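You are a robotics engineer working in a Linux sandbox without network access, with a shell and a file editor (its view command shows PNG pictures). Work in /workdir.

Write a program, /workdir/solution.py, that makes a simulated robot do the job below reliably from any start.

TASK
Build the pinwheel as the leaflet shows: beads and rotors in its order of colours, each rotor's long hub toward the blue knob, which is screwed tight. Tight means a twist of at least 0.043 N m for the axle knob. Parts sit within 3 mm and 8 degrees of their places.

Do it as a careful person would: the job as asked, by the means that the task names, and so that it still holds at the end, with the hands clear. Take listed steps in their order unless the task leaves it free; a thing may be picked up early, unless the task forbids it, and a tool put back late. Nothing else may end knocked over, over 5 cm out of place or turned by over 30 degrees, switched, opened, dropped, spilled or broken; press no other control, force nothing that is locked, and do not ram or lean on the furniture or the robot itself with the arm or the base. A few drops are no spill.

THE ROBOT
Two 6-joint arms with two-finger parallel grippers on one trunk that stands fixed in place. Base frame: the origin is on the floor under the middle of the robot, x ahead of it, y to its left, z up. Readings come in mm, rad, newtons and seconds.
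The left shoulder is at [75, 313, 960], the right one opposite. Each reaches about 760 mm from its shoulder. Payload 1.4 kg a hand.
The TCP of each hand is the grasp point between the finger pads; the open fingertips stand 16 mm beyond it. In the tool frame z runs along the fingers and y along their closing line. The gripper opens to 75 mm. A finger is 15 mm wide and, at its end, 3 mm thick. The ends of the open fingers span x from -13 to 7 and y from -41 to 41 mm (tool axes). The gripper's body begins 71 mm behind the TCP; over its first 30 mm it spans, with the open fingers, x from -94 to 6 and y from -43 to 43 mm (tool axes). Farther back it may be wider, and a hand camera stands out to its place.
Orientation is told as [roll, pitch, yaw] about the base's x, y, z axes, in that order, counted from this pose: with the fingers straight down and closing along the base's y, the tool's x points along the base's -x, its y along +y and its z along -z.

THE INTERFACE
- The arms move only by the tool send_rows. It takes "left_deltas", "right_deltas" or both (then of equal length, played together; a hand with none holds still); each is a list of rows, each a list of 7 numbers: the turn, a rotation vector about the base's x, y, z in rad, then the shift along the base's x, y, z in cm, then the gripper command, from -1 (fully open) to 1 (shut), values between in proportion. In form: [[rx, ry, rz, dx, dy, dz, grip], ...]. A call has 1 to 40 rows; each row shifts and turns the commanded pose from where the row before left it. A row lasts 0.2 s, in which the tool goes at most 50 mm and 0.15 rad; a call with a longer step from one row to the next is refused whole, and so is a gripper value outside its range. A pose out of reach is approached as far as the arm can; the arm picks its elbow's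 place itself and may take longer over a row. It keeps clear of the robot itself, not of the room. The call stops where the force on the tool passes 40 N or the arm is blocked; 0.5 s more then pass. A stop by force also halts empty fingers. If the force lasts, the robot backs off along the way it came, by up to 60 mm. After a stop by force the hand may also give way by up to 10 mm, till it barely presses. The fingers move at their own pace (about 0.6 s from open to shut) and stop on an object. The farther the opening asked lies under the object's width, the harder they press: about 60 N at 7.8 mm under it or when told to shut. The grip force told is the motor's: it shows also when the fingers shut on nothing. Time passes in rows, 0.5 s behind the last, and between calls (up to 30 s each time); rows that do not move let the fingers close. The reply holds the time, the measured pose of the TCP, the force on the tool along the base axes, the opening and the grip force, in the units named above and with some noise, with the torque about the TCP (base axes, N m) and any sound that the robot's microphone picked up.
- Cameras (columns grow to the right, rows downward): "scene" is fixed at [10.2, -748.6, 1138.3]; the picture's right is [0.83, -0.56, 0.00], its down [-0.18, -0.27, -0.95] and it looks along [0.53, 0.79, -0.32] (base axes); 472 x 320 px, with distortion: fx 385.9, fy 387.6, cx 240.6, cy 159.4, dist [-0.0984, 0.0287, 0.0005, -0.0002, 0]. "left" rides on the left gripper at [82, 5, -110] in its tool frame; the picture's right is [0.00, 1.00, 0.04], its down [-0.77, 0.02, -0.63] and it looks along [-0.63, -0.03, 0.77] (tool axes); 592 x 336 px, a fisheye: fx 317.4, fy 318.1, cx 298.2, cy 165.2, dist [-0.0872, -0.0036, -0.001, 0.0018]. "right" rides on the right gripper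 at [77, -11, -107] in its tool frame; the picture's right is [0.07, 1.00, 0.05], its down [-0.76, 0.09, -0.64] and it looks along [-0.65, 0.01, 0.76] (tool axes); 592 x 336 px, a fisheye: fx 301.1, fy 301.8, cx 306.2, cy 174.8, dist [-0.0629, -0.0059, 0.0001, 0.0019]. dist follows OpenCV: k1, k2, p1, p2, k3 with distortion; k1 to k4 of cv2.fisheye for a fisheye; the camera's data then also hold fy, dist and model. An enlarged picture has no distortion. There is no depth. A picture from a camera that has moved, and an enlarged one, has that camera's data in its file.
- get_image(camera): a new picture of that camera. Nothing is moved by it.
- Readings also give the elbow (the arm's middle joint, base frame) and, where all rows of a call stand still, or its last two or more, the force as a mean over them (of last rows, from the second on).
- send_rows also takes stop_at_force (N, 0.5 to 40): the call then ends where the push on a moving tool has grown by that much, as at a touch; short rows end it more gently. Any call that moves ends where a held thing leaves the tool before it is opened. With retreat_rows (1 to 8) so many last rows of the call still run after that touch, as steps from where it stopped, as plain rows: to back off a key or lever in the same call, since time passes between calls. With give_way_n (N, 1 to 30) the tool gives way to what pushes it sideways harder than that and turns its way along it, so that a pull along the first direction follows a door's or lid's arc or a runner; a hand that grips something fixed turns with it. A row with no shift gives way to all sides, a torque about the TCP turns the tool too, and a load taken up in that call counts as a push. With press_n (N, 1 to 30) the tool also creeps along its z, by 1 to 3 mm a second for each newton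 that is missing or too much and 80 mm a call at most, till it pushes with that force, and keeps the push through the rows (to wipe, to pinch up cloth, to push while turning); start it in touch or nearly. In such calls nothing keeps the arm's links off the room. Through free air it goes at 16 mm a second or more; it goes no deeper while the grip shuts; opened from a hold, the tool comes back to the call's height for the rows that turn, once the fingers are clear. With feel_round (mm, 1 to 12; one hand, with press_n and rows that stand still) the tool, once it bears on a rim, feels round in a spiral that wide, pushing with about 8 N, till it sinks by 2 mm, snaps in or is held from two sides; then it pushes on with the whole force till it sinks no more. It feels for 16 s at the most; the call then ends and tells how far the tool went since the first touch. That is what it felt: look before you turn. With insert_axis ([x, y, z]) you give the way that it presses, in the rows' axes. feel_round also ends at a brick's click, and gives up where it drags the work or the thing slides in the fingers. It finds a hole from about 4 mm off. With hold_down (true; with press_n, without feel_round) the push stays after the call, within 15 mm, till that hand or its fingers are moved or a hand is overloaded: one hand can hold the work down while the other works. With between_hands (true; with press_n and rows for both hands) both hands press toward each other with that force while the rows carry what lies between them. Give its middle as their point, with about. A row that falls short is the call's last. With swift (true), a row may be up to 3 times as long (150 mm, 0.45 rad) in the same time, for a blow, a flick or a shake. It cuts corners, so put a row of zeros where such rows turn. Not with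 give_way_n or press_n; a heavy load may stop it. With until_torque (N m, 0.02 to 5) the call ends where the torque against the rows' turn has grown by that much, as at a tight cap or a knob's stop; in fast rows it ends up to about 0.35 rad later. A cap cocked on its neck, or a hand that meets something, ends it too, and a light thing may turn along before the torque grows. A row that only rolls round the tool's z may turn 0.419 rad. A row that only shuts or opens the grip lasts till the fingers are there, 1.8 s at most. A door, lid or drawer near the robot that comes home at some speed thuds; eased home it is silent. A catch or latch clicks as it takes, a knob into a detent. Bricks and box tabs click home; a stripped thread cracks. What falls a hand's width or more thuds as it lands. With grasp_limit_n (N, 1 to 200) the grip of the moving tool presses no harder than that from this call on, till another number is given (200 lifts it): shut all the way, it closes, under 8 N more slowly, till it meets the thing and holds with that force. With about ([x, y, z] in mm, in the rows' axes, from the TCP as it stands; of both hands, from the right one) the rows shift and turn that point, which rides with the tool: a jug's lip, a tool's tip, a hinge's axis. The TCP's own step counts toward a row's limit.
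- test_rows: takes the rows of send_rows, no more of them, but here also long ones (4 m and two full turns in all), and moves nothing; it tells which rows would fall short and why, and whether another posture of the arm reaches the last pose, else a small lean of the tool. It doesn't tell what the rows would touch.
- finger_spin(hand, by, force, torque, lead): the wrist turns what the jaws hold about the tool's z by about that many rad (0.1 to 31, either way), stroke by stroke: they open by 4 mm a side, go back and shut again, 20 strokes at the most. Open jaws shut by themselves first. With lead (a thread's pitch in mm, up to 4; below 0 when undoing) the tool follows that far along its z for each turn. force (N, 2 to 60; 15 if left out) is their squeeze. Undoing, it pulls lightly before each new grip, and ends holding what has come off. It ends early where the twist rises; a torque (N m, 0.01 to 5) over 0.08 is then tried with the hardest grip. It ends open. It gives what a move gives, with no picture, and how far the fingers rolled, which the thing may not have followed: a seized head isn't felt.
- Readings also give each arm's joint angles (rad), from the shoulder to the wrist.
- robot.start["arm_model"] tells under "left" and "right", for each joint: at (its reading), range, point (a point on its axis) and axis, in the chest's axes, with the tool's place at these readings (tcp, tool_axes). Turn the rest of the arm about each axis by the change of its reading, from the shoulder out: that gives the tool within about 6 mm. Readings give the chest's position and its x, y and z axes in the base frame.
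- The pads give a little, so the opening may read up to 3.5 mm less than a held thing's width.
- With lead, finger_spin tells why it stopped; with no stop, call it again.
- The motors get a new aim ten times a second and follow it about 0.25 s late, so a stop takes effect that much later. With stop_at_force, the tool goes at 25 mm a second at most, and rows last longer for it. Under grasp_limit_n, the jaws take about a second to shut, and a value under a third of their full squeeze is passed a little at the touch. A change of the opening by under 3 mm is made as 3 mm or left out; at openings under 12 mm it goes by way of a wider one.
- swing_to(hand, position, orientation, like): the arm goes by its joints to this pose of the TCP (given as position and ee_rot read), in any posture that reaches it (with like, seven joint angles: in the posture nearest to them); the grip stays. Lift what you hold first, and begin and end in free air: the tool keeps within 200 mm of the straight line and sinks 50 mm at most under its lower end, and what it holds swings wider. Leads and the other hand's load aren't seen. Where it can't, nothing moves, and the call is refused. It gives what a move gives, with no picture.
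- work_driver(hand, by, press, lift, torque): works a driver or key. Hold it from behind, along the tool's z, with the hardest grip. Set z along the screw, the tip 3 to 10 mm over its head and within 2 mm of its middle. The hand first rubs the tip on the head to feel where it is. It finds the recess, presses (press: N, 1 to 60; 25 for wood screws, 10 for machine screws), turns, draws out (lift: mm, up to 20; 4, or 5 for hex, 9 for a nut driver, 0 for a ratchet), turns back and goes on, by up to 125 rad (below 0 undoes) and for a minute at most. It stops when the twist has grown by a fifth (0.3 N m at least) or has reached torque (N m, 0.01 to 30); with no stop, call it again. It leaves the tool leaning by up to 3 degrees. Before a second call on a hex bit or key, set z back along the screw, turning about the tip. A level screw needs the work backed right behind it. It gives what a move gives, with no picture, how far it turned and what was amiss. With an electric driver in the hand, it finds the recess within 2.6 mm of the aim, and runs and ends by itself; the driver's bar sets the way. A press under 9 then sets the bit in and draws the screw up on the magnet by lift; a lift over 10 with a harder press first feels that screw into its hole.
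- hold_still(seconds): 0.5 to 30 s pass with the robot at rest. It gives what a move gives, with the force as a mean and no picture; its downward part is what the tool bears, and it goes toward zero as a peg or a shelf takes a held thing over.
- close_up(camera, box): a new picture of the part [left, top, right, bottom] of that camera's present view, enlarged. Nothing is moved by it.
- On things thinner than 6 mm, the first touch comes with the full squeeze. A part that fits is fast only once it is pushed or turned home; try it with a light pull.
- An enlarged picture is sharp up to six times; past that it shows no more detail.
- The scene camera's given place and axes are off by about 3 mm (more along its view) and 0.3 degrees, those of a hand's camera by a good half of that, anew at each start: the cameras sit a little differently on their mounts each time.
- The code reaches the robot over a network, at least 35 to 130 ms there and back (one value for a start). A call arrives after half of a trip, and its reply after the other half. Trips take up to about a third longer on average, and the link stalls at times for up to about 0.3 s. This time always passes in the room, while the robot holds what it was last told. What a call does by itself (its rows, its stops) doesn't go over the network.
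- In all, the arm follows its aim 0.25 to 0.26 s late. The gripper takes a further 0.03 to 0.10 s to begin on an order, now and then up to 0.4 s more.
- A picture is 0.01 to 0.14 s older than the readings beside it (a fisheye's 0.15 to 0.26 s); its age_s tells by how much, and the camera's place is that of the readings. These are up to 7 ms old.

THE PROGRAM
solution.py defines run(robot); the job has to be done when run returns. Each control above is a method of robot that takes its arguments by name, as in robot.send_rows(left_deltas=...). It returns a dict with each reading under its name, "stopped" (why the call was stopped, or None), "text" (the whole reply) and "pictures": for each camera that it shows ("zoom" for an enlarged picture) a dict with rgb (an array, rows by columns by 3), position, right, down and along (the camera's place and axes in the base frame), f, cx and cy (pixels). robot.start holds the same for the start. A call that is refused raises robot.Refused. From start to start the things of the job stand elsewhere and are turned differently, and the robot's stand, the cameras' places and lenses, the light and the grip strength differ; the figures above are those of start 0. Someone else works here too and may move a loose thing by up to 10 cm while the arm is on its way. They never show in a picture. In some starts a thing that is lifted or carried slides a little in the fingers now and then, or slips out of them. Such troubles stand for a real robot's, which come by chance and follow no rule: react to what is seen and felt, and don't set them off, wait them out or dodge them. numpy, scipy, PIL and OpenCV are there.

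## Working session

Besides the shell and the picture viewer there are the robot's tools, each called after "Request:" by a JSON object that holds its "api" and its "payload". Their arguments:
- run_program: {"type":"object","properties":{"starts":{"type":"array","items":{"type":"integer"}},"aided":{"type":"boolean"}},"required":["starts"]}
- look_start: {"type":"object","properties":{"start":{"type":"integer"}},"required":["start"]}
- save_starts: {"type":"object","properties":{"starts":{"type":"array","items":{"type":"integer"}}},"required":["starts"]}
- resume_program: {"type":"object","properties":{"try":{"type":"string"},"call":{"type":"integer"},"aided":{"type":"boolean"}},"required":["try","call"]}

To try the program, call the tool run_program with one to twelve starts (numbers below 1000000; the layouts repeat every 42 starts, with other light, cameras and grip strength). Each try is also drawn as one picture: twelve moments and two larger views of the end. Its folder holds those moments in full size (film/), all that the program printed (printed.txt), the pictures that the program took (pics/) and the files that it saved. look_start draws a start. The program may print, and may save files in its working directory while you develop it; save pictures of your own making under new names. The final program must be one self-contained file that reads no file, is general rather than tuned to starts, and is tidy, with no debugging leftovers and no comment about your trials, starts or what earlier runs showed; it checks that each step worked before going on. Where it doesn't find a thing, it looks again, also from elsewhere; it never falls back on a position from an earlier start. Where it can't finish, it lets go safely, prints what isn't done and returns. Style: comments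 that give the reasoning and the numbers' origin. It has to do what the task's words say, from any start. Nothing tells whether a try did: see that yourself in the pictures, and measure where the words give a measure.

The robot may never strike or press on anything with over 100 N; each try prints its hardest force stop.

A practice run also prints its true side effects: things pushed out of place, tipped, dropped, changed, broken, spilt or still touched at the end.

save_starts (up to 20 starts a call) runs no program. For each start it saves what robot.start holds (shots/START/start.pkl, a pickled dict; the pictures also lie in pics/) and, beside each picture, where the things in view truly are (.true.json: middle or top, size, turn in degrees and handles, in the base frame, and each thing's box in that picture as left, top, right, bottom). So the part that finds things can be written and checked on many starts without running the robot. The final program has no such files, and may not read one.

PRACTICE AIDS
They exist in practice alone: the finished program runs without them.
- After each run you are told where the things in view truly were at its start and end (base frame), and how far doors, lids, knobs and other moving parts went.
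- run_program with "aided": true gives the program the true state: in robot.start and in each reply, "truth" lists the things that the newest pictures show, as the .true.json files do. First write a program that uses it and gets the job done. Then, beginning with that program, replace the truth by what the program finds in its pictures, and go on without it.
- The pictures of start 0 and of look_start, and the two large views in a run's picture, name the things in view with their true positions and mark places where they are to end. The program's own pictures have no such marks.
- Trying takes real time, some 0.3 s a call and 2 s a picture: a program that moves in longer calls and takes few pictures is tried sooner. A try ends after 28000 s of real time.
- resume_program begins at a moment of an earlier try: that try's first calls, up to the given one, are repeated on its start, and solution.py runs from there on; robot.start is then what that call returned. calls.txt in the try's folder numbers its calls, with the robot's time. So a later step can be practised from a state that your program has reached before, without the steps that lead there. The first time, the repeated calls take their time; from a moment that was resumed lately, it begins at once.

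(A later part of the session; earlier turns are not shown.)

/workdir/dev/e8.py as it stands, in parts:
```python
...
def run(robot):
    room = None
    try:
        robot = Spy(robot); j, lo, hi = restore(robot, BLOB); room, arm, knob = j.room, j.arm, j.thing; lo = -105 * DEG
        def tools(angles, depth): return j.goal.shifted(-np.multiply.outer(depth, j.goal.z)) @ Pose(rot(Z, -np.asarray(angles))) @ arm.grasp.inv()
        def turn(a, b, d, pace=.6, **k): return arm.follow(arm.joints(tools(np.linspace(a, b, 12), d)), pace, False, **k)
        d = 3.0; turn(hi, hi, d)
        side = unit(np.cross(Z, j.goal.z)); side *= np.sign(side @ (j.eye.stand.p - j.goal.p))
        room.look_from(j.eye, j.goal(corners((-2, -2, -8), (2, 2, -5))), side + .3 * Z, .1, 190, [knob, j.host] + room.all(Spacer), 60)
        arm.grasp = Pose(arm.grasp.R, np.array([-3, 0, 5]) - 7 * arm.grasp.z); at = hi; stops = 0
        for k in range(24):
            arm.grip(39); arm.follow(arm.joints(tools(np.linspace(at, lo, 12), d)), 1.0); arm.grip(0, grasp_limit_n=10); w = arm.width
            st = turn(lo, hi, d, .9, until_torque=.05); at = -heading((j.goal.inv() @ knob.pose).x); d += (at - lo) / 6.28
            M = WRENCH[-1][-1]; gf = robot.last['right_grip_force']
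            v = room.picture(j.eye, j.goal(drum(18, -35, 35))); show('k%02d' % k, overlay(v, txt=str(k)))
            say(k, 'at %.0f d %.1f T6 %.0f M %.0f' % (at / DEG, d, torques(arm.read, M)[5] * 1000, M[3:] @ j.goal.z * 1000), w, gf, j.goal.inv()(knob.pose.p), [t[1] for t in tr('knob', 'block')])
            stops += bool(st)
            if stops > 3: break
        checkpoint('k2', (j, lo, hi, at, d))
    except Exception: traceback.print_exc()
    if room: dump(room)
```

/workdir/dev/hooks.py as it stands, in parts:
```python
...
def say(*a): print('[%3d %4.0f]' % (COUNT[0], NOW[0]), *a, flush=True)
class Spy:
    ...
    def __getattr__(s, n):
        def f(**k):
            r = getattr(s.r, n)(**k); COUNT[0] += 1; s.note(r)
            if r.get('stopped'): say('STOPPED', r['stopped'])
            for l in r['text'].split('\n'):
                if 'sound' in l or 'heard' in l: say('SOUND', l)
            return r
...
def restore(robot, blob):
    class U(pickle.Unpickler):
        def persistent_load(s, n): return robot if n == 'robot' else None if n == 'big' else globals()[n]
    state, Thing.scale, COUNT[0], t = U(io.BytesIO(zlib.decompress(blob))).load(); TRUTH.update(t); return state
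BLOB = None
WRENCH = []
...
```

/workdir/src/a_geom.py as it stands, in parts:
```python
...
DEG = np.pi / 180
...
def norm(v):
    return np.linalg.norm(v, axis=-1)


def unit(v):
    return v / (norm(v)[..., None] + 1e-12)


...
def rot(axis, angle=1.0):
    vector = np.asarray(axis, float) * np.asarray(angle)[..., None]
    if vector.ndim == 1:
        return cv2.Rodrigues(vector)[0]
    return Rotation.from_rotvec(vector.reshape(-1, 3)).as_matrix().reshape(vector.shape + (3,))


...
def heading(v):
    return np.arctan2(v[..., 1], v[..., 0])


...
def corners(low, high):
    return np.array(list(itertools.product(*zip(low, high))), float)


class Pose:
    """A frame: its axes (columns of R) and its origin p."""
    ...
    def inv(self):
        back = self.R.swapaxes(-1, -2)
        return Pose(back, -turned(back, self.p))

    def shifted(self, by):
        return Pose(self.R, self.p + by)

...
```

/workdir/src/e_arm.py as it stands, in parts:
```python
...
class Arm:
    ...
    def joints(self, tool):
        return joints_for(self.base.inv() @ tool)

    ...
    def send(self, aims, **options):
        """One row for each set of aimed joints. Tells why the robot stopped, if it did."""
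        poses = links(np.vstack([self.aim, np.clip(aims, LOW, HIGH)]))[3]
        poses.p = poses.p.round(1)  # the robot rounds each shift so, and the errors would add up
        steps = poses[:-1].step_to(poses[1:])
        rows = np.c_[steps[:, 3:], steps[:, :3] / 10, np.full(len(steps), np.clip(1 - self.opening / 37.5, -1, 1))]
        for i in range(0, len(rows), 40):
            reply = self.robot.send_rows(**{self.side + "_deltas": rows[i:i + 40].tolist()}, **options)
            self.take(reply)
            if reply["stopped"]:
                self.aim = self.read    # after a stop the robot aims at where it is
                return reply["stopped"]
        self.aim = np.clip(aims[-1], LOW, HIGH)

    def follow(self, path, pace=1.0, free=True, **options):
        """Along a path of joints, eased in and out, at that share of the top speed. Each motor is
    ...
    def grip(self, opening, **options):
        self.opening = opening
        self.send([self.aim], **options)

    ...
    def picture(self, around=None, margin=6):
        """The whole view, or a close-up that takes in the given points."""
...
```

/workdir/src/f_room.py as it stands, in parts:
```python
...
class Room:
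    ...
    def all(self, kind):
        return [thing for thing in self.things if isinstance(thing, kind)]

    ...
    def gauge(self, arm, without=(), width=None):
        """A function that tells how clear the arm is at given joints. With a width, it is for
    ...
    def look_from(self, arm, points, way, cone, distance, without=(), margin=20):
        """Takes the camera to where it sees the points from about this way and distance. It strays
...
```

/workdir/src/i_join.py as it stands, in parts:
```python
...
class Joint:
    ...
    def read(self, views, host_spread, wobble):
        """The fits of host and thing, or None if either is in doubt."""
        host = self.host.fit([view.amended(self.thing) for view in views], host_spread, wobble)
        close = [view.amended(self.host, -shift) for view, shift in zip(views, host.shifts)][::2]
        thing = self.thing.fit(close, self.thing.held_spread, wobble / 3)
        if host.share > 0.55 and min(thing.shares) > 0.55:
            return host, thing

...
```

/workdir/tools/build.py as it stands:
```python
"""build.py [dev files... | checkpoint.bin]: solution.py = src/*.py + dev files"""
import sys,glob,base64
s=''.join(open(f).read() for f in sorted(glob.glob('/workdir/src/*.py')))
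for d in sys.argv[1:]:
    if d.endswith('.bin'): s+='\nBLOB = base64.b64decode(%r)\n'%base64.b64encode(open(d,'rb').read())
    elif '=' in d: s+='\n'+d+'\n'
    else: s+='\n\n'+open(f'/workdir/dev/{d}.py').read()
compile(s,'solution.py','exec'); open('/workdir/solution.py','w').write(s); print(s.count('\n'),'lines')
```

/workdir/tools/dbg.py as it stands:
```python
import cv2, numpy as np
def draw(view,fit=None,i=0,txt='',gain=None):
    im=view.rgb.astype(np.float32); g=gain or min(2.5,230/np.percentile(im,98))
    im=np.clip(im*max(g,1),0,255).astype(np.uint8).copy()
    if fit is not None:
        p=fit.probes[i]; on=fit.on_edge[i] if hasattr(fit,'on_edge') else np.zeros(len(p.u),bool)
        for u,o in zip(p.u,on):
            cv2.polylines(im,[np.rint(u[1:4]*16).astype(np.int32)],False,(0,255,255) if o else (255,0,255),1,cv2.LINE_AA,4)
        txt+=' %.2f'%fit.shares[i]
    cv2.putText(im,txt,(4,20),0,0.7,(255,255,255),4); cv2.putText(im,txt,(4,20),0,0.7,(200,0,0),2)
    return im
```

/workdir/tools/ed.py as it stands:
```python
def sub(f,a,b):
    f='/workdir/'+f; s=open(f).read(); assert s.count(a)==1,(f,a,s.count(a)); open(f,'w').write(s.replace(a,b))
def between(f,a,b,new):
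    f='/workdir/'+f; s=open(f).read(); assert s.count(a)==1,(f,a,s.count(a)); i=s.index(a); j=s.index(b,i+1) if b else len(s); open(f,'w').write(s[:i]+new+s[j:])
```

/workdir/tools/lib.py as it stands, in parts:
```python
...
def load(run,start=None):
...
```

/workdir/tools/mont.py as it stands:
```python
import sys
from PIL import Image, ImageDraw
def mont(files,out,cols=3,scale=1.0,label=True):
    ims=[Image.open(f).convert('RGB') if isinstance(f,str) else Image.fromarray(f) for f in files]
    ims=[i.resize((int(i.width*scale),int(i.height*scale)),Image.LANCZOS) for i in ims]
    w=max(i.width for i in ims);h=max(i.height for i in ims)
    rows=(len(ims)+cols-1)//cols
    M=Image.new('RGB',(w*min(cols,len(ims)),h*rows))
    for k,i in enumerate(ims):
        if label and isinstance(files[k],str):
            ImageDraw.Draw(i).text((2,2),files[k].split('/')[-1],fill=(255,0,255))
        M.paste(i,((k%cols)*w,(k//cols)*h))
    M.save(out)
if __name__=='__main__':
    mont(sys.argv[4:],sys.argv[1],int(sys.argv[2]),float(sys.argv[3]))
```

```bash
cd /workdir && python3 - <<'E'
exec(open('tools/ed.py').read())
sub('dev/hooks.py',"""                if 'sound' in l or 'heard' in l: say('SOUND', l)""","""                if l and n == 'send_rows' and not l.startswith(('time_s', 'left_', 'right_', 'chest', 'left joints', 'right joints', 'stopped in')): say('TEXT', l)""")
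E
cat > dev/e9.py <<'E'
def run(robot):
    robot = Spy(robot); j, lo, hi = restore(robot, BLOB); room, arm, knob = j.room, j.arm, j.thing; d = 3.
    def tools(angles, depth): return j.goal.shifted(-np.multiply.outer(depth, j.goal.z)) @ Pose(rot(Z, -np.asarray(angles))) @ arm.grasp.inv()
    def turn(a, b, d, pace=.6, **k): arm.follow(arm.joints(tools(np.linspace(a, b, 12) * DEG, d)), pace, False, **k); say(b, arm.read / DEG, (arm.aim - arm.read) * 1000)
    turn(40, 40, d); arm.grip(39); turn(40, -80, d, 1); turn(-80, -90, d); turn(-90, -100, d); turn(-100, -108, d); say(list(robot.last)); turn(-108, -60, d)
E
python3 tools/build.py hooks aid e9 runs/029_start1/cp_k1.bin
```

```text
1593 lines
```

Request:
{"api": "resume_program", "payload": {"try": "029_start1", "call": 525, "aided": true}}

```text
start 1: the program ran to its end; ended at 1026 s after 7 calls; force stops 0; side effects: the hand isn't clear of pinwheel knob; picture: runs/034_start1/film.png
truly, at the start (base frame, mm): pinwheel foot middle [411.0, -30.0, 757.0], turned -44.0 degrees; square stick middle [382.0, 133.0, 757.0], turned 93.0 degrees; axle block middle [382.0, 176.0, 762.0], turned -76.0 degrees; pinwheel rotor middle [527.0, -226.0, 760.0], turned 8.0 degrees; large bead middle [407.0, 261.0, 761.0], turned -143.0 degrees; pinwheel rotor middle [446.0, -392.0, 760.0], turned -55.0 degrees; large bead middle [283.0, 374.0, 756.0], turned 47.0 degrees; pinwheel rotor middle [361.0, -264.0, 760.0], turned -94.0 degrees; large bead middle [277.0, 292.0, 761.0], turned 120.0 degrees; axle spacer middle [209.0, 195.0, 746.0], turned 92.0 degrees; axle spacer middle [350.0, 224.0, 751.0], turned 178.0 degrees; axle knob middle [514.0, -351.0, 754.0], turned -178.0 degrees; stick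 parts tray middle [369.0, 200.0, 752.0], turned -76.0 degrees; rotor tray middle [486.0, -308.0, 749.0], turned -79.0 degrees; pinwheel leaflet middle [713.0, 53.0, 874.0], turned -73.0 degrees
truly, at the end (base frame, mm): pinwheel foot middle [411.0, -31.0, 757.0], turned -44.0 degrees; square stick middle [410.0, -32.0, 842.0], turned 46.0 degrees; axle block middle [372.0, -71.0, 930.0], turned -44.0 degrees; pinwheel rotor middle [384.0, -59.0, 934.0], turned -43.0 degrees; large bead middle [410.0, -31.0, 788.0], turned -114.0 degrees; pinwheel rotor middle [366.0, -78.0, 932.0], turned 138.0 degrees; large bead middle [410.0, -32.0, 818.0], turned -102.0 degrees; pinwheel rotor middle [348.0, -96.0, 931.0], turned -65.0 degrees; large bead middle [410.0, -32.0, 847.0], turned 156.0 degrees; axle spacer middle [396.0, -47.0, 935.0], turned 91.0 degrees; axle spacer middle [336.0, -109.0, 930.0], turned 133.0 degrees; axle knob middle [325.0, -120.0, 930.0], turned 151.0 degrees; stick parts tray middle [369.0, 200.0, 752.0], turned -76.0 degrees; rotor tray middle [486.0, -308.0, 749.0], turned -79.0 degrees; pinwheel leaflet middle [713.0, 53.0, 874.0], turned -73.0 degrees
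[526 1008] 40 [ -1.   24.2 153.2 -74.9  77.9  70.7] [ 10.3   8.6   2.7 -31.8 -15.6  25.8]
[528 1016] -80 [ 50.1 -27.2 163.7 -21.  -22.8 -31.4] [ 15.2  16.5   1.8 -30.8 -33.6  -6.2]
[529 1017] -90 [ 55.2 -21.6 166.9 -32.2 -32.2 -39.6] [ 17.2  16.2  -6.4 -21.  -29.9   1.5]
[530 1019] -100 [ 59.5 -13.1 169.5 -46.9 -40.  -48.6] [ 13.4  21.5  -5.4 -26.3 -27.2  -4.1]
[531 1021] -108 [ 62.   -2.7 171.5 -62.9 -45.  -57.4] [ 13.9  16.1  -7.8 -22.1 -25.7  -5. ]
[531 1021] ['stopped', 'text', 'time_s', 'left_position', 'left_ee_rot', 'left_wrist_force', 'left_moment', 'left_gripper_width', 'left_grip_force', 'left_joint angles', 'left_elbow', 'right_position', 'right_ee_rot', 'right_wrist_force', 'right_moment', 'right_gripper_width', 'right_grip_force', 'right_joint angles', 'right_elbow', "right joints allow a turn about the tool's z of", 'chest position', 'chest axes', 'truth', 'pictures']
[532 1026] -60 [ 37.3 -31.4 159.   -9.4  -2.1 -19.2] [ 9.2 10.6 -9.6 14.5 -2.1 16.6]
```

```bash
cd /workdir && python3 - <<'E'
exec(open('tools/ed.py').read())
between('dev/e9.py',"    turn(40, 40, d)",None,"""    turn(40, 40, d); arm.grip(39); r = robot.r; f = r.send_rows
    class R:
        def __getattr__(s, n): return getattr(r, n)
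        def send_rows(s, **k):
            a = np.array(k['right_deltas']); say(len(a), (norm(a[:, :3]) * 100).round().astype(int), r.test_rows(**k)['text']); return f(**k)
    robot.r = R()
    turn(40, -105, d, 1); say(robot.last['text']); turn(-105, -60, d)
""")
E
python3 tools/build.py hooks aid e9 runs/029_start1/cp_k1.bin
```

```text
1599 lines
```

Request:
{"api": "resume_program", "payload": {"try": "029_start1", "call": 525, "aided": true}}

```text
start 1: the program ran to its end; ended at 1021 s after 6 calls; force stops 0; side effects: the hand isn't clear of pinwheel knob; picture: runs/035_start1/film.png
truly, at the start (base frame, mm): pinwheel foot middle [411.0, -30.0, 757.0], turned -44.0 degrees; square stick middle [382.0, 133.0, 757.0], turned 93.0 degrees; axle block middle [382.0, 176.0, 762.0], turned -76.0 degrees; pinwheel rotor middle [527.0, -226.0, 760.0], turned 8.0 degrees; large bead middle [407.0, 261.0, 761.0], turned -143.0 degrees; pinwheel rotor middle [446.0, -392.0, 760.0], turned -55.0 degrees; large bead middle [283.0, 374.0, 756.0], turned 47.0 degrees; pinwheel rotor middle [361.0, -264.0, 760.0], turned -94.0 degrees; large bead middle [277.0, 292.0, 761.0], turned 120.0 degrees; axle spacer middle [209.0, 195.0, 746.0], turned 92.0 degrees; axle spacer middle [350.0, 224.0, 751.0], turned 178.0 degrees; axle knob middle [514.0, -351.0, 754.0], turned -178.0 degrees; stick parts tray middle [369.0, 200.0, 752.0], turned -76.0 degrees; rotor tray middle [486.0, -308.0, 749.0], turned -79.0 degrees; pinwheel leaflet middle [713.0, 53.0, 874.0], turned -73.0 degrees
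truly, at the end (base frame, mm): pinwheel foot middle [411.0, -31.0, 757.0], turned -44.0 degrees; square stick middle [410.0, -32.0, 842.0], turned 46.0 degrees; axle block middle [372.0, -71.0, 930.0], turned -44.0 degrees; pinwheel rotor middle [383.0, -59.0, 934.0], turned -43.0 degrees; large bead middle [410.0, -31.0, 788.0], turned -114.0 degrees; pinwheel rotor middle [365.0, -78.0, 932.0], turned 138.0 degrees; large bead middle [410.0, -32.0, 818.0], turned -103.0 degrees; pinwheel rotor middle [348.0, -96.0, 931.0], turned -65.0 degrees; large bead middle [410.0, -32.0, 847.0], turned 156.0 degrees; axle spacer middle [395.0, -47.0, 935.0], turned 91.0 degrees; axle spacer middle [336.0, -109.0, 930.0], turned 133.0 degrees; axle knob middle [325.0, -120.0, 930.0], turned 151.0 degrees; stick parts tray middle [369.0, 200.0, 752.0], turned -76.0 degrees; rotor tray middle [486.0, -308.0, 749.0], turned -79.0 degrees; pinwheel leaflet middle [713.0, 53.0, 874.0], turned -73.0 degrees
[526 1008] 40 [ -1.   24.2 153.2 -74.9  77.9  70.7] [ 10.3   8.6   2.7 -31.8 -15.6  25.8]
[527 1009] 36 [ 2  3  3  3  3  3  3  3  4  8  8  8 10 10 10 10 10 10 10 11 10  9  9  9  9  9  9  9  9  9  9  6  6  6  4  2] every row is in reach
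[528 1017] -105 [ 61.2  -7.  170.9 -56.6 -43.2 -53.8] [ 13.5  19.4  -8.1 -21.6 -26.9  -8. ]
[528 1017] time_s: 1016.7
left_position: [303.4, 21.3, 1003.6]
left_ee_rot: [-1.22, -0.026, 0.162]
left_wrist_force: [2.6, -0.7, -0.3]
left_moment: [0.01, 0.07, -0.04]
left_gripper_width: 60.5
left_grip_force: 0.1
left_joint angles: [0.426, -0.068, 0.0, 2.381, -0.166, 0.682, 1.077]
left_elbow: [62.0, 299.0, 1223.0]
right_position: [312.1, -131.7, 927.9]
right_ee_rot: [-1.333, -0.412, 1.764]
right_wrist_force: [-0.6, -0.7, 2.3]
right_moment: [-0.04, 0.07, 0.05]
right_gripper_width: 38.6
right_grip_force: 0.0
right_joint angles: [1.068, -0.124, 0.0, 2.983, -0.986, 2.325, -0.939]
right_elbow: [54.1, -310.9, 1222.0]
right joints allow a turn about the tool's z of: [1.571, -1.047]
chest position: [-0.0, 0.2, 960.0]
chest axes: [[1.0, 0.0, 0.0], [0.0, 1.0, 0.0], [0.0, 0.0, 1.0]]
[528 1017] 19 [0 5 3 3 3 4 4 4 5 5 6 6 6 6 6 6 5 4 2] every row is in reach
[529 1021] -60 [ 37.  -31.1 158.6  -9.1  -1.9 -19.3] [14.7  5.3 -2.5  8.2 -5.2 18.9]
```

```bash
cd /workdir && python3 - <<'E'
exec(open('tools/ed.py').read())
sub('dev/e9.py',"turn(40, 40, d); arm.grip(39);","""turn(40, 40, d); side = unit(np.cross(Z, j.goal.z)); side *= np.sign(side @ (j.eye.stand.p - j.goal.p))
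    room.look_from(j.eye, j.goal(corners((-2, -2, -8), (2, 2, -5))), side + .3 * Z, .1, 190, [knob, j.host] + room.all(Spacer), 60)
    say(room.gauge(arm, room.things)(arm.joints(tools(np.linspace(40, -110, 16) * DEG, d))))
    arm.grip(39);""")
sub('dev/e9.py'," say(robot.last['text']);"," say([k for k in robot.last if 'left' not in k and 'right' not in k]);")
E
python3 tools/build.py hooks aid e9 runs/029_start1/cp_k1.bin
```

```text
1602 lines
```

Request:
{"api": "resume_program", "payload": {"try": "029_start1", "call": 525, "aided": true}}

```text
start 1: the program ran to its end; ended at 1028 s after 7 calls; force stops 0; side effects: the hand isn't clear of pinwheel knob; picture: runs/036_start1/film.png
truly, at the start (base frame, mm): pinwheel foot middle [411.0, -30.0, 757.0], turned -44.0 degrees; square stick middle [382.0, 133.0, 757.0], turned 93.0 degrees; axle block middle [382.0, 176.0, 762.0], turned -76.0 degrees; pinwheel rotor middle [527.0, -226.0, 760.0], turned 8.0 degrees; large bead middle [407.0, 261.0, 761.0], turned -143.0 degrees; pinwheel rotor middle [446.0, -392.0, 760.0], turned -55.0 degrees; large bead middle [283.0, 374.0, 756.0], turned 47.0 degrees; pinwheel rotor middle [361.0, -264.0, 760.0], turned -94.0 degrees; large bead middle [277.0, 292.0, 761.0], turned 120.0 degrees; axle spacer middle [209.0, 195.0, 746.0], turned 92.0 degrees; axle spacer middle [350.0, 224.0, 751.0], turned 178.0 degrees; axle knob middle [514.0, -351.0, 754.0], turned -178.0 degrees; stick parts tray middle [369.0, 200.0, 752.0], turned -76.0 degrees; rotor tray middle [486.0, -308.0, 749.0], turned -79.0 degrees; pinwheel leaflet middle [713.0, 53.0, 874.0], turned -73.0 degrees
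truly, at the end (base frame, mm): pinwheel foot middle [411.0, -31.0, 757.0], turned -44.0 degrees; square stick middle [410.0, -32.0, 842.0], turned 46.0 degrees; axle block middle [373.0, -72.0, 930.0], turned -44.0 degrees; pinwheel rotor middle [385.0, -60.0, 934.0], turned -43.0 degrees; large bead middle [410.0, -31.0, 788.0], turned -114.0 degrees; pinwheel rotor middle [367.0, -79.0, 932.0], turned 138.0 degrees; large bead middle [410.0, -32.0, 818.0], turned -102.0 degrees; pinwheel rotor middle [349.0, -97.0, 931.0], turned -63.0 degrees; large bead middle [410.0, -32.0, 847.0], turned 156.0 degrees; axle spacer middle [397.0, -48.0, 935.0], turned 97.0 degrees; axle spacer middle [337.0, -110.0, 930.0], turned 134.0 degrees; axle knob middle [326.0, -121.0, 930.0], turned 152.0 degrees; rotor tray middle [486.0, -308.0, 749.0], turned -79.0 degrees; stick parts tray middle [369.0, 200.0, 752.0], turned -76.0 degrees; pinwheel leaflet middle [713.0, 53.0, 874.0], turned -73.0 degrees
[526 1008] 40 [ -0.9  24.1 153.2 -75.   77.7  70.9] [  8.9  10.6   2.7 -30.4 -12.2  22.3]
[527 1013] [31.6 30.6 30.2 30.4 31.7 33.8 35.6 37.2 38.6 41.3 33.3 19.5  6.7 -4.4  1.1  3.1]
[528 1014] 37 [ 1  1  4  3  3  3  3  3  3  5  8  8  8 10 10 10 10 10 10 10 11 10  9  9  9  9  9  9  9  9  9  9  6  6  6  4  2] right hand would fall short: row 35 (row 35: the arm would meet the other arm; short by 1.0 mm and 0.052 rad; no clear posture reaches the last pose from here; it does with the tool turned by [-0.052, 0.244, 0.105] rad about the base axes)
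[529 1022] TEXT right hand out of reach, approached as far as the arm can: row 35 (row 35: the arm would meet the other arm; short by 1.0 mm and 0.052 rad)
[529 1022] -105 [ 58.8 -13.4 168.9 -45.5 -38.8 -47.5] [  54.2  131.3   26.1 -215.6 -104.8 -117.3]
[529 1022] ['stopped', 'text', 'time_s', 'chest position', 'chest axes', 'truth', 'pictures']
[529 1022] 28 [1 1 1 1 1 1 2 2 3 3 4 3 3 3 4 4 4 5 5 6 6 6 6 6 6 5 4 2] every row is in reach
[530 1028] -60 [ 33.8 -31.  157.5  -7.6   2.8 -16.7] [ 69.4   3.1  17.  -17.5 -87.5 -25.7]
```

```bash
cd /workdir && python3 - <<'E'
exec(open('tools/ed.py').read())
sub('src/e_arm.py',"""            if reply["stopped"]:
                self.aim = self.read    # after a stop the robot aims at where it is
                return reply["stopped"]""","""            if reply["stopped"] or "out of reach" in reply["text"]:
                self.aim = self.read    # after either the robot aims at where it is
                return reply["stopped"] or "it fell short\"""")
sub('dev/e8.py',".1, 190, [knob, j.host] + room.all(Spacer), 60)",".1, 300, [knob, j.host] + room.all(Spacer), 60)")
sub('dev/e8.py',"at = -heading((j.goal.inv() @ knob.pose).x);","at = min(hi, -heading((j.goal.inv() @ knob.pose).x));")
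E
python3 tools/build.py hooks aid e8 runs/029_start1/cp_k1.bin
```

```text
1610 lines
```

Request:
{"api": "resume_program", "payload": {"try": "029_start1", "call": 525, "aided": true}}

```text
start 1: the program ran to its end; ended at 1415 s after 97 calls; force stops 0; side effects: pinwheel knob is still touched; picture: runs/037_start1/film.png
truly, at the start (base frame, mm): pinwheel foot middle [411.0, -30.0, 757.0], turned -44.0 degrees; square stick middle [382.0, 133.0, 757.0], turned 93.0 degrees; axle block middle [382.0, 176.0, 762.0], turned -76.0 degrees; pinwheel rotor middle [527.0, -226.0, 760.0], turned 8.0 degrees; large bead middle [407.0, 261.0, 761.0], turned -143.0 degrees; pinwheel rotor middle [446.0, -392.0, 760.0], turned -55.0 degrees; large bead middle [283.0, 374.0, 756.0], turned 47.0 degrees; pinwheel rotor middle [361.0, -264.0, 760.0], turned -94.0 degrees; large bead middle [277.0, 292.0, 761.0], turned 120.0 degrees; axle spacer middle [209.0, 195.0, 746.0], turned 92.0 degrees; axle spacer middle [350.0, 224.0, 751.0], turned 178.0 degrees; axle knob middle [514.0, -351.0, 754.0], turned -178.0 degrees; stick parts tray middle [369.0, 200.0, 752.0], turned -76.0 degrees; rotor tray middle [486.0, -308.0, 749.0], turned -79.0 degrees; pinwheel leaflet middle [713.0, 53.0, 874.0], turned -73.0 degrees
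truly, at the end (base frame, mm): pinwheel foot middle [411.0, -31.0, 757.0], turned -44.0 degrees; square stick middle [412.0, -32.0, 842.0], turned 46.0 degrees; axle block middle [376.0, -72.0, 932.0], turned -44.0 degrees; pinwheel rotor middle [388.0, -61.0, 935.0], turned -44.0 degrees; large bead middle [411.0, -31.0, 788.0], turned -113.0 degrees; pinwheel rotor middle [370.0, -79.0, 934.0], turned 137.0 degrees; large bead middle [411.0, -31.0, 818.0], turned -91.0 degrees; pinwheel rotor middle [352.0, -97.0, 933.0], turned -51.0 degrees; large bead middle [411.0, -32.0, 847.0], turned -179.0 degrees; axle spacer middle [400.0, -48.0, 935.0], turned 128.0 degrees; axle spacer middle [340.0, -110.0, 933.0], turned 135.0 degrees; axle knob middle [332.0, -118.0, 933.0], turned -43.0 degrees; rotor tray middle [486.0, -308.0, 749.0], turned -79.0 degrees; stick parts tray middle [369.0, 200.0, 752.0], turned -76.0 degrees; pinwheel leaflet middle [713.0, 53.0, 874.0], turned -73.0 degrees
7.0, -117.0, 930.0]]
[542 1087] 2 at 40 d 4.2 T6 181 M 48 24.6 10.1 [-1.7  0.1 -4. ] [[373.0, -68.0, 930.0], [326.0, -117.0, 930.0]]
[547 1112] 3 at 40 d 4.6 T6 195 M 18 25.4 12.4 [-2.2 -0.  -5. ] [[373.0, -68.0, 930.0], [327.0, -117.0, 929.0]]
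[552 1136] 4 at 40 d 5.0 T6 143 M -16 25.0 11.1 [-2.3 -0.5 -4.7] [[372.0, -68.0, 930.0], [326.0, -116.0, 929.0]]
[557 1160] 5 at 40 d 5.4 T6 183 M 26 25.0 8.6 [-1.9 -1.4 -5.5] [[374.0, -69.0, 930.0], [329.0, -117.0, 929.0]]
[562 1184] 6 at 40 d 5.8 T6 177 M -3 24.6 13.4 [-2.6 -1.1 -5.8] [[372.0, -68.0, 930.0], [326.0, -116.0, 929.0]]
[567 1206] 7 at 40 d 6.2 T6 228 M -8 25.4 12.8 [-1.9 -0.9 -6.5] [[372.0, -69.0, 930.0], [326.0, -117.0, 929.0]]
[572 1230] 8 at 40 d 6.6 T6 141 M 18 25.4 9.7 [-2.4 -0.6 -7.1] [[373.0, -68.0, 930.0], [328.0, -116.0, 929.0]]
[577 1256] 9 at 40 d 7.0 T6 165 M 9 24.6 13.1 [-2.  -1.6 -7.3] [[372.0, -68.0, 930.0], [327.0, -115.0, 928.0]]
[582 1280] 10 at 40 d 7.4 T6 139 M -9 25.0 10.6 [-1.9 -1.6 -7.7] [[373.0, -69.0, 930.0], [329.0, -116.0, 929.0]]
[587 1303] 11 at 40 d 7.8 T6 203 M -35 25.4 12.0 [-1.8 -1.6 -8.4] [[372.0, -69.0, 930.0], [327.0, -116.0, 928.0]]
[592 1327] 12 at 40 d 8.2 T6 219 M -24 25.4 10.4 [-2.  -1.6 -8.2] [[373.0, -70.0, 930.0], [329.0, -116.0, 929.0]]
[597 1348] 13 at 40 d 8.6 T6 191 M 24 25.0 9.0 [-2.  -1.2 -9.3] [[372.0, -69.0, 930.0], [328.0, -115.0, 929.0]]
[602 1371] 14 at 40 d 9.0 T6 186 M -17 25.0 11.2 [-1.3 -1.5 -9.6] [[373.0, -69.0, 930.0], [329.0, -115.0, 929.0]]
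[606 1392] STOPPED stopped in row 27 (right hand): the torque grew by the amount asked; the commanded pose is now the measured one
[607 1392] 15 at 5 d 9.4 T6 -188 M 36 25.4 5.9 [  1.6  -2.7 -13.8] [[380.0, -70.0, 931.0], [337.0, -117.0, 932.0]]
[611 1402] STOPPED stopped in row 4 (right hand): the torque grew by the amount asked; the commanded pose is now the measured one
[612 1402] 16 at -102 d 9.4 T6 -147 M 48 25.4 10.6 [  1.6  -1.3 -11.9] [[376.0, -72.0, 932.0], [332.0, -117.0, 933.0]]
[616 1408] STOPPED stopped in row 4 (right hand): the torque grew by the amount asked; the commanded pose is now the measured one
[617 1408] 17 at -103 d 9.4 T6 -171 M 90 25.0 10.1 [  1.5   1.4 -11.3] [[377.0, -72.0, 932.0], [333.0, -117.0, 933.0]]
[621 1414] STOPPED stopped in row 4 (right hand): the torque grew by the amount asked; the commanded pose is now the measured one
[622 1414] 18 at -102 d 9.4 T6 -115 M 79 25.4 10.5 [  1.5   1.3 -11.5] [[376.0, -72.0, 932.0], [332.0, -118.0, 933.0]]
[622 1414] CHECKPOINT k2
```

```bash
cd /workdir && cat > dev/e9.py <<'E'
def tr(*names): return [t['centre'] for t in TRUTH['now'] if any(n in t['name'] for n in names) and t['centre'][2] > 0]
def run(robot):
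    robot = Spy(robot); j, lo, hi, at, d = restore(robot, BLOB); room, arm, knob = j.room, j.arm, j.thing
    def tools(angles, depth): return j.goal.shifted(-np.multiply.outer(depth, j.goal.z)) @ Pose(rot(Z, -np.asarray(angles))) @ arm.grasp.inv()
    for T in (.08, .08, .12, .18, .25, .35):
        arm.grip(39); arm.follow(arm.joints(tools(np.linspace(at, -1.2, 12), d))); arm.grip(0, grasp_limit_n=10 + 60 * T)
        st = arm.follow(arm.joints(tools(np.linspace(-1.2, -.7, 12), d)), .15, False, until_torque=T); at = -heading((j.goal.inv() @ knob.pose).x)
        M = WRENCH[-1][-1]; room.picture(j.eye)
        say(T, 'turned %.1f M %.0f' % ((at + 1.2) / DEG, M[3:] @ j.goal.z * 1000), j.goal.inv()(knob.pose.p), tr('knob', 'foot'))
E
python3 tools/build.py hooks aid e9 runs/037_start1/cp_k2.bin
```

```text
1597 lines
```

Request:
{"api": "resume_program", "payload": {"try": "037_start1", "call": 622, "aided": true}}

```text
start 1: the program ran to its end; ended at 1482 s after 30 calls; force stops 0; side effects: pinwheel knob is still touched; picture: runs/038_start1/film.png
truly, at the start (base frame, mm): pinwheel foot middle [411.0, -30.0, 757.0], turned -44.0 degrees; square stick middle [382.0, 133.0, 757.0], turned 93.0 degrees; axle block middle [382.0, 176.0, 762.0], turned -76.0 degrees; pinwheel rotor middle [527.0, -226.0, 760.0], turned 8.0 degrees; large bead middle [407.0, 261.0, 761.0], turned -143.0 degrees; pinwheel rotor middle [446.0, -392.0, 760.0], turned -55.0 degrees; large bead middle [283.0, 374.0, 756.0], turned 47.0 degrees; pinwheel rotor middle [361.0, -264.0, 760.0], turned -94.0 degrees; large bead middle [277.0, 292.0, 761.0], turned 120.0 degrees; axle spacer middle [209.0, 195.0, 746.0], turned 92.0 degrees; axle spacer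 middle [350.0, 224.0, 751.0], turned 178.0 degrees; axle knob middle [514.0, -351.0, 754.0], turned -178.0 degrees; stick parts tray middle [369.0, 200.0, 752.0], turned -76.0 degrees; rotor tray middle [486.0, -308.0, 749.0], turned -79.0 degrees; pinwheel leaflet middle [713.0, 53.0, 874.0], turned -73.0 degrees
truly, at the end (base frame, mm): pinwheel foot middle [411.0, -31.0, 757.0], turned -44.0 degrees; square stick middle [413.0, -34.0, 842.0], turned 46.0 degrees; axle block middle [379.0, -76.0, 932.0], turned -44.0 degrees; pinwheel rotor middle [391.0, -64.0, 935.0], turned -44.0 degrees; large bead middle [411.0, -32.0, 788.0], turned -111.0 degrees; pinwheel rotor middle [373.0, -83.0, 934.0], turned 140.0 degrees; large bead middle [412.0, -32.0, 818.0], turned -88.0 degrees; pinwheel rotor middle [355.0, -101.0, 933.0], turned -54.0 degrees; large bead middle [413.0, -34.0, 847.0], turned -176.0 degrees; axle spacer middle [343.0, -113.0, 932.0], turned 134.0 degrees; axle knob middle [335.0, -121.0, 932.0], turned -42.0 degrees; rotor tray middle [486.0, -308.0, 749.0], turned -79.0 degrees; stick parts tray middle [369.0, 200.0, 752.0], turned -76.0 degrees; pinwheel leaflet middle [713.0, 53.0, 874.0], turned -73.0 degrees
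[627 1428] 0.08 turned 27.1 M 301 [  4.9  -1.  -11.8] [[411.0, -31.0, 757.0], [331.0, -118.0, 928.0]]
[631 1437] STOPPED stopped in row 6 (right hand): the torque grew by the amount asked; the commanded pose is now the measured one
[632 1437] 0.08 turned 2.1 M 73 [ 2.1 -0.7 -8.7] [[411.0, -31.0, 757.0], [329.0, -119.0, 932.0]]
[636 1446] STOPPED stopped in row 10 (right hand): the torque grew by the amount asked; the commanded pose is now the measured one
[637 1446] 0.12 turned 5.1 M 106 [ 2.2 -0.6 -9.4] [[411.0, -31.0, 757.0], [330.0, -119.0, 932.0]]
[641 1456] STOPPED stopped in row 12 (right hand): the torque grew by the amount asked; the commanded pose is now the measured one
[642 1456] 0.18 turned 5.8 M 89 [ 3.6 -0.8 -9.7] [[411.0, -31.0, 757.0], [332.0, -120.0, 933.0]]
[646 1466] STOPPED stopped in row 15 (right hand): the torque grew by the amount asked; the commanded pose is now the measured one
[647 1466] 0.25 turned 7.7 M 160 [ 4.6 -4.6 -8. ] [[411.0, -31.0, 757.0], [334.0, -123.0, 932.0]]
[652 1482] 0.35 turned 25.9 M 493 [  6.2  -3.5 -11.4] [[411.0, -31.0, 757.0], [335.0, -121.0, 932.0]]
```

```bash
cd /workdir
cat dev/e1.py | tail -22; cat > /tmp/a.py <<'E'
exec(open('/workdir/tools/lib.py').read())
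ims=[]
for s in (3,6):
    room,V,L=load('011_start%d'%s); S=[v for v in V if v.tag]; print([(v.tag,v.side,tuple(v.size),v.pose.p.round()) for v in S][:8],len(S))
    ims+=[cv2.resize(v.rgb,None,fx=.6,fy=.6,interpolation=cv2.INTER_AREA) for v in S[:8]]
mont(ims,'v/m.png',4)
E
python3 /tmp/a.py
```

```text
            back = heading(arm.stand.p - t.pose.p); views = []
            for az, el in ((-40, 62), (50, 35)):
                try:
                    room.look_from(arm, t.points(), direction(back + az * DEG, el * DEG), 0.25, 150, room.things)
                    views.append(room.picture(arm, t.points(), [t], 16)); views[-1].tag = str(t)
                    f = t.fit(views[-1:], [4, 4, 1, .01, .01, .03 * t.square]); say(t, dd(t.pose, f.pose), round(f.share, 2), 'dist %.0f' % norm(views[-1].pose.p - t.pose.p))
                    if isinstance(t, Block):
                        room.picture(arm, t.tip(f.pose)(drum(8, -15, 5)), [t]).tag = 'tip'; room.picture(arm, f.pose(drum(20, 0, 30)), [t]).tag = 'cube'
                except Trouble as e: say(e)
        for arm in room.arms: room.go(arm, REST)
        L, R = room.arms
        room.go(R, R.joints(Pose(rot(Y, np.pi), (330, -60, 900)))); R.grip(20)
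        for way in ((0, 1, 0), (-1, 0.3, 0), (1, 0.6, 0.3), (0, 1, -0.4)):
            try:
                P = R.pose(corners((-94, -25, -60), (7, 25, 16)))
                room.look_from(L, R.pose(corners((-10, 40, -60), (10, 41, 26))), np.array(way, float), 0.3, 170); room.picture(L, P).tag = 'hand'; SAVED[-1].fits = {'hand': (R.pose.R, R.pose.p, R.width, R.q)}
                room.picture(L).tag = 'hand'; SAVED[-1].fits = {'hand': (R.pose.R, R.pose.p, R.width, R.q)}
            except Trouble as e: say(e)
        room.picture(R, R.pose(corners((-20, -20, -10), (7, 20, 16)))).tag = 'hand'; SAVED[-1].fits = {'hand': (R.pose.R, R.pose.p, R.width, R.q)}
        for arm in room.arms: room.go(arm, REST)
    except Exception: traceback.print_exc()
    dump(room); say('real', time.time() - T0, time.process_time())
[('survey', 'left', (np.int64(592), np.int64(336)), array([ 294.,  369., 1146.])), ('survey', 'left', (np.int64(592), np.int64(336)), array([ 297.,  238., 1144.])), ('survey', 'left', (np.int64(592), np.int64(336)), array([ 235.,  129., 1144.])), ('survey', 'right', (np.int64(592), np.int64(336)), array([ 299., -379., 1142.])), ('survey', 'right', (np.int64(592), np.int64(336)), array([ 306., -247., 1141.])), ('survey', 'right', (np.int64(592), np.int64(336)), array([ 247., -130., 1142.])), ('wooden stick', 'left', (np.int64(592), np.int64(592)), array([445., 157., 906.])), ('wooden stick', 'left', (np.int64(592), np.int64(592)), array([326.,   9., 895.]))] 41
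[('survey', 'left', (np.int64(592), np.int64(336)), array([ 317.,  382., 1140.])), ('survey', 'left', (np.int64(592), np.int64(336)), array([ 322.,  244., 1139.])), ('survey', 'left', (np.int64(592), np.int64(336)), array([ 262.,  127., 1139.])), ('survey', 'right', (np.int64(592), np.int64(336)), array([ 299., -374., 1145.])), ('survey', 'right', (np.int64(592), np.int64(336)), array([ 299., -235., 1146.])), ('survey', 'right', (np.int64(592), np.int64(336)), array([ 231., -120., 1141.])), ('wooden stick', 'left', (np.int64(592), np.int64(592)), array([500.,  88., 902.])), ('wooden stick', 'left', (np.int64(592), np.int64(592)), array([349.,   8., 868.]))] 41
```

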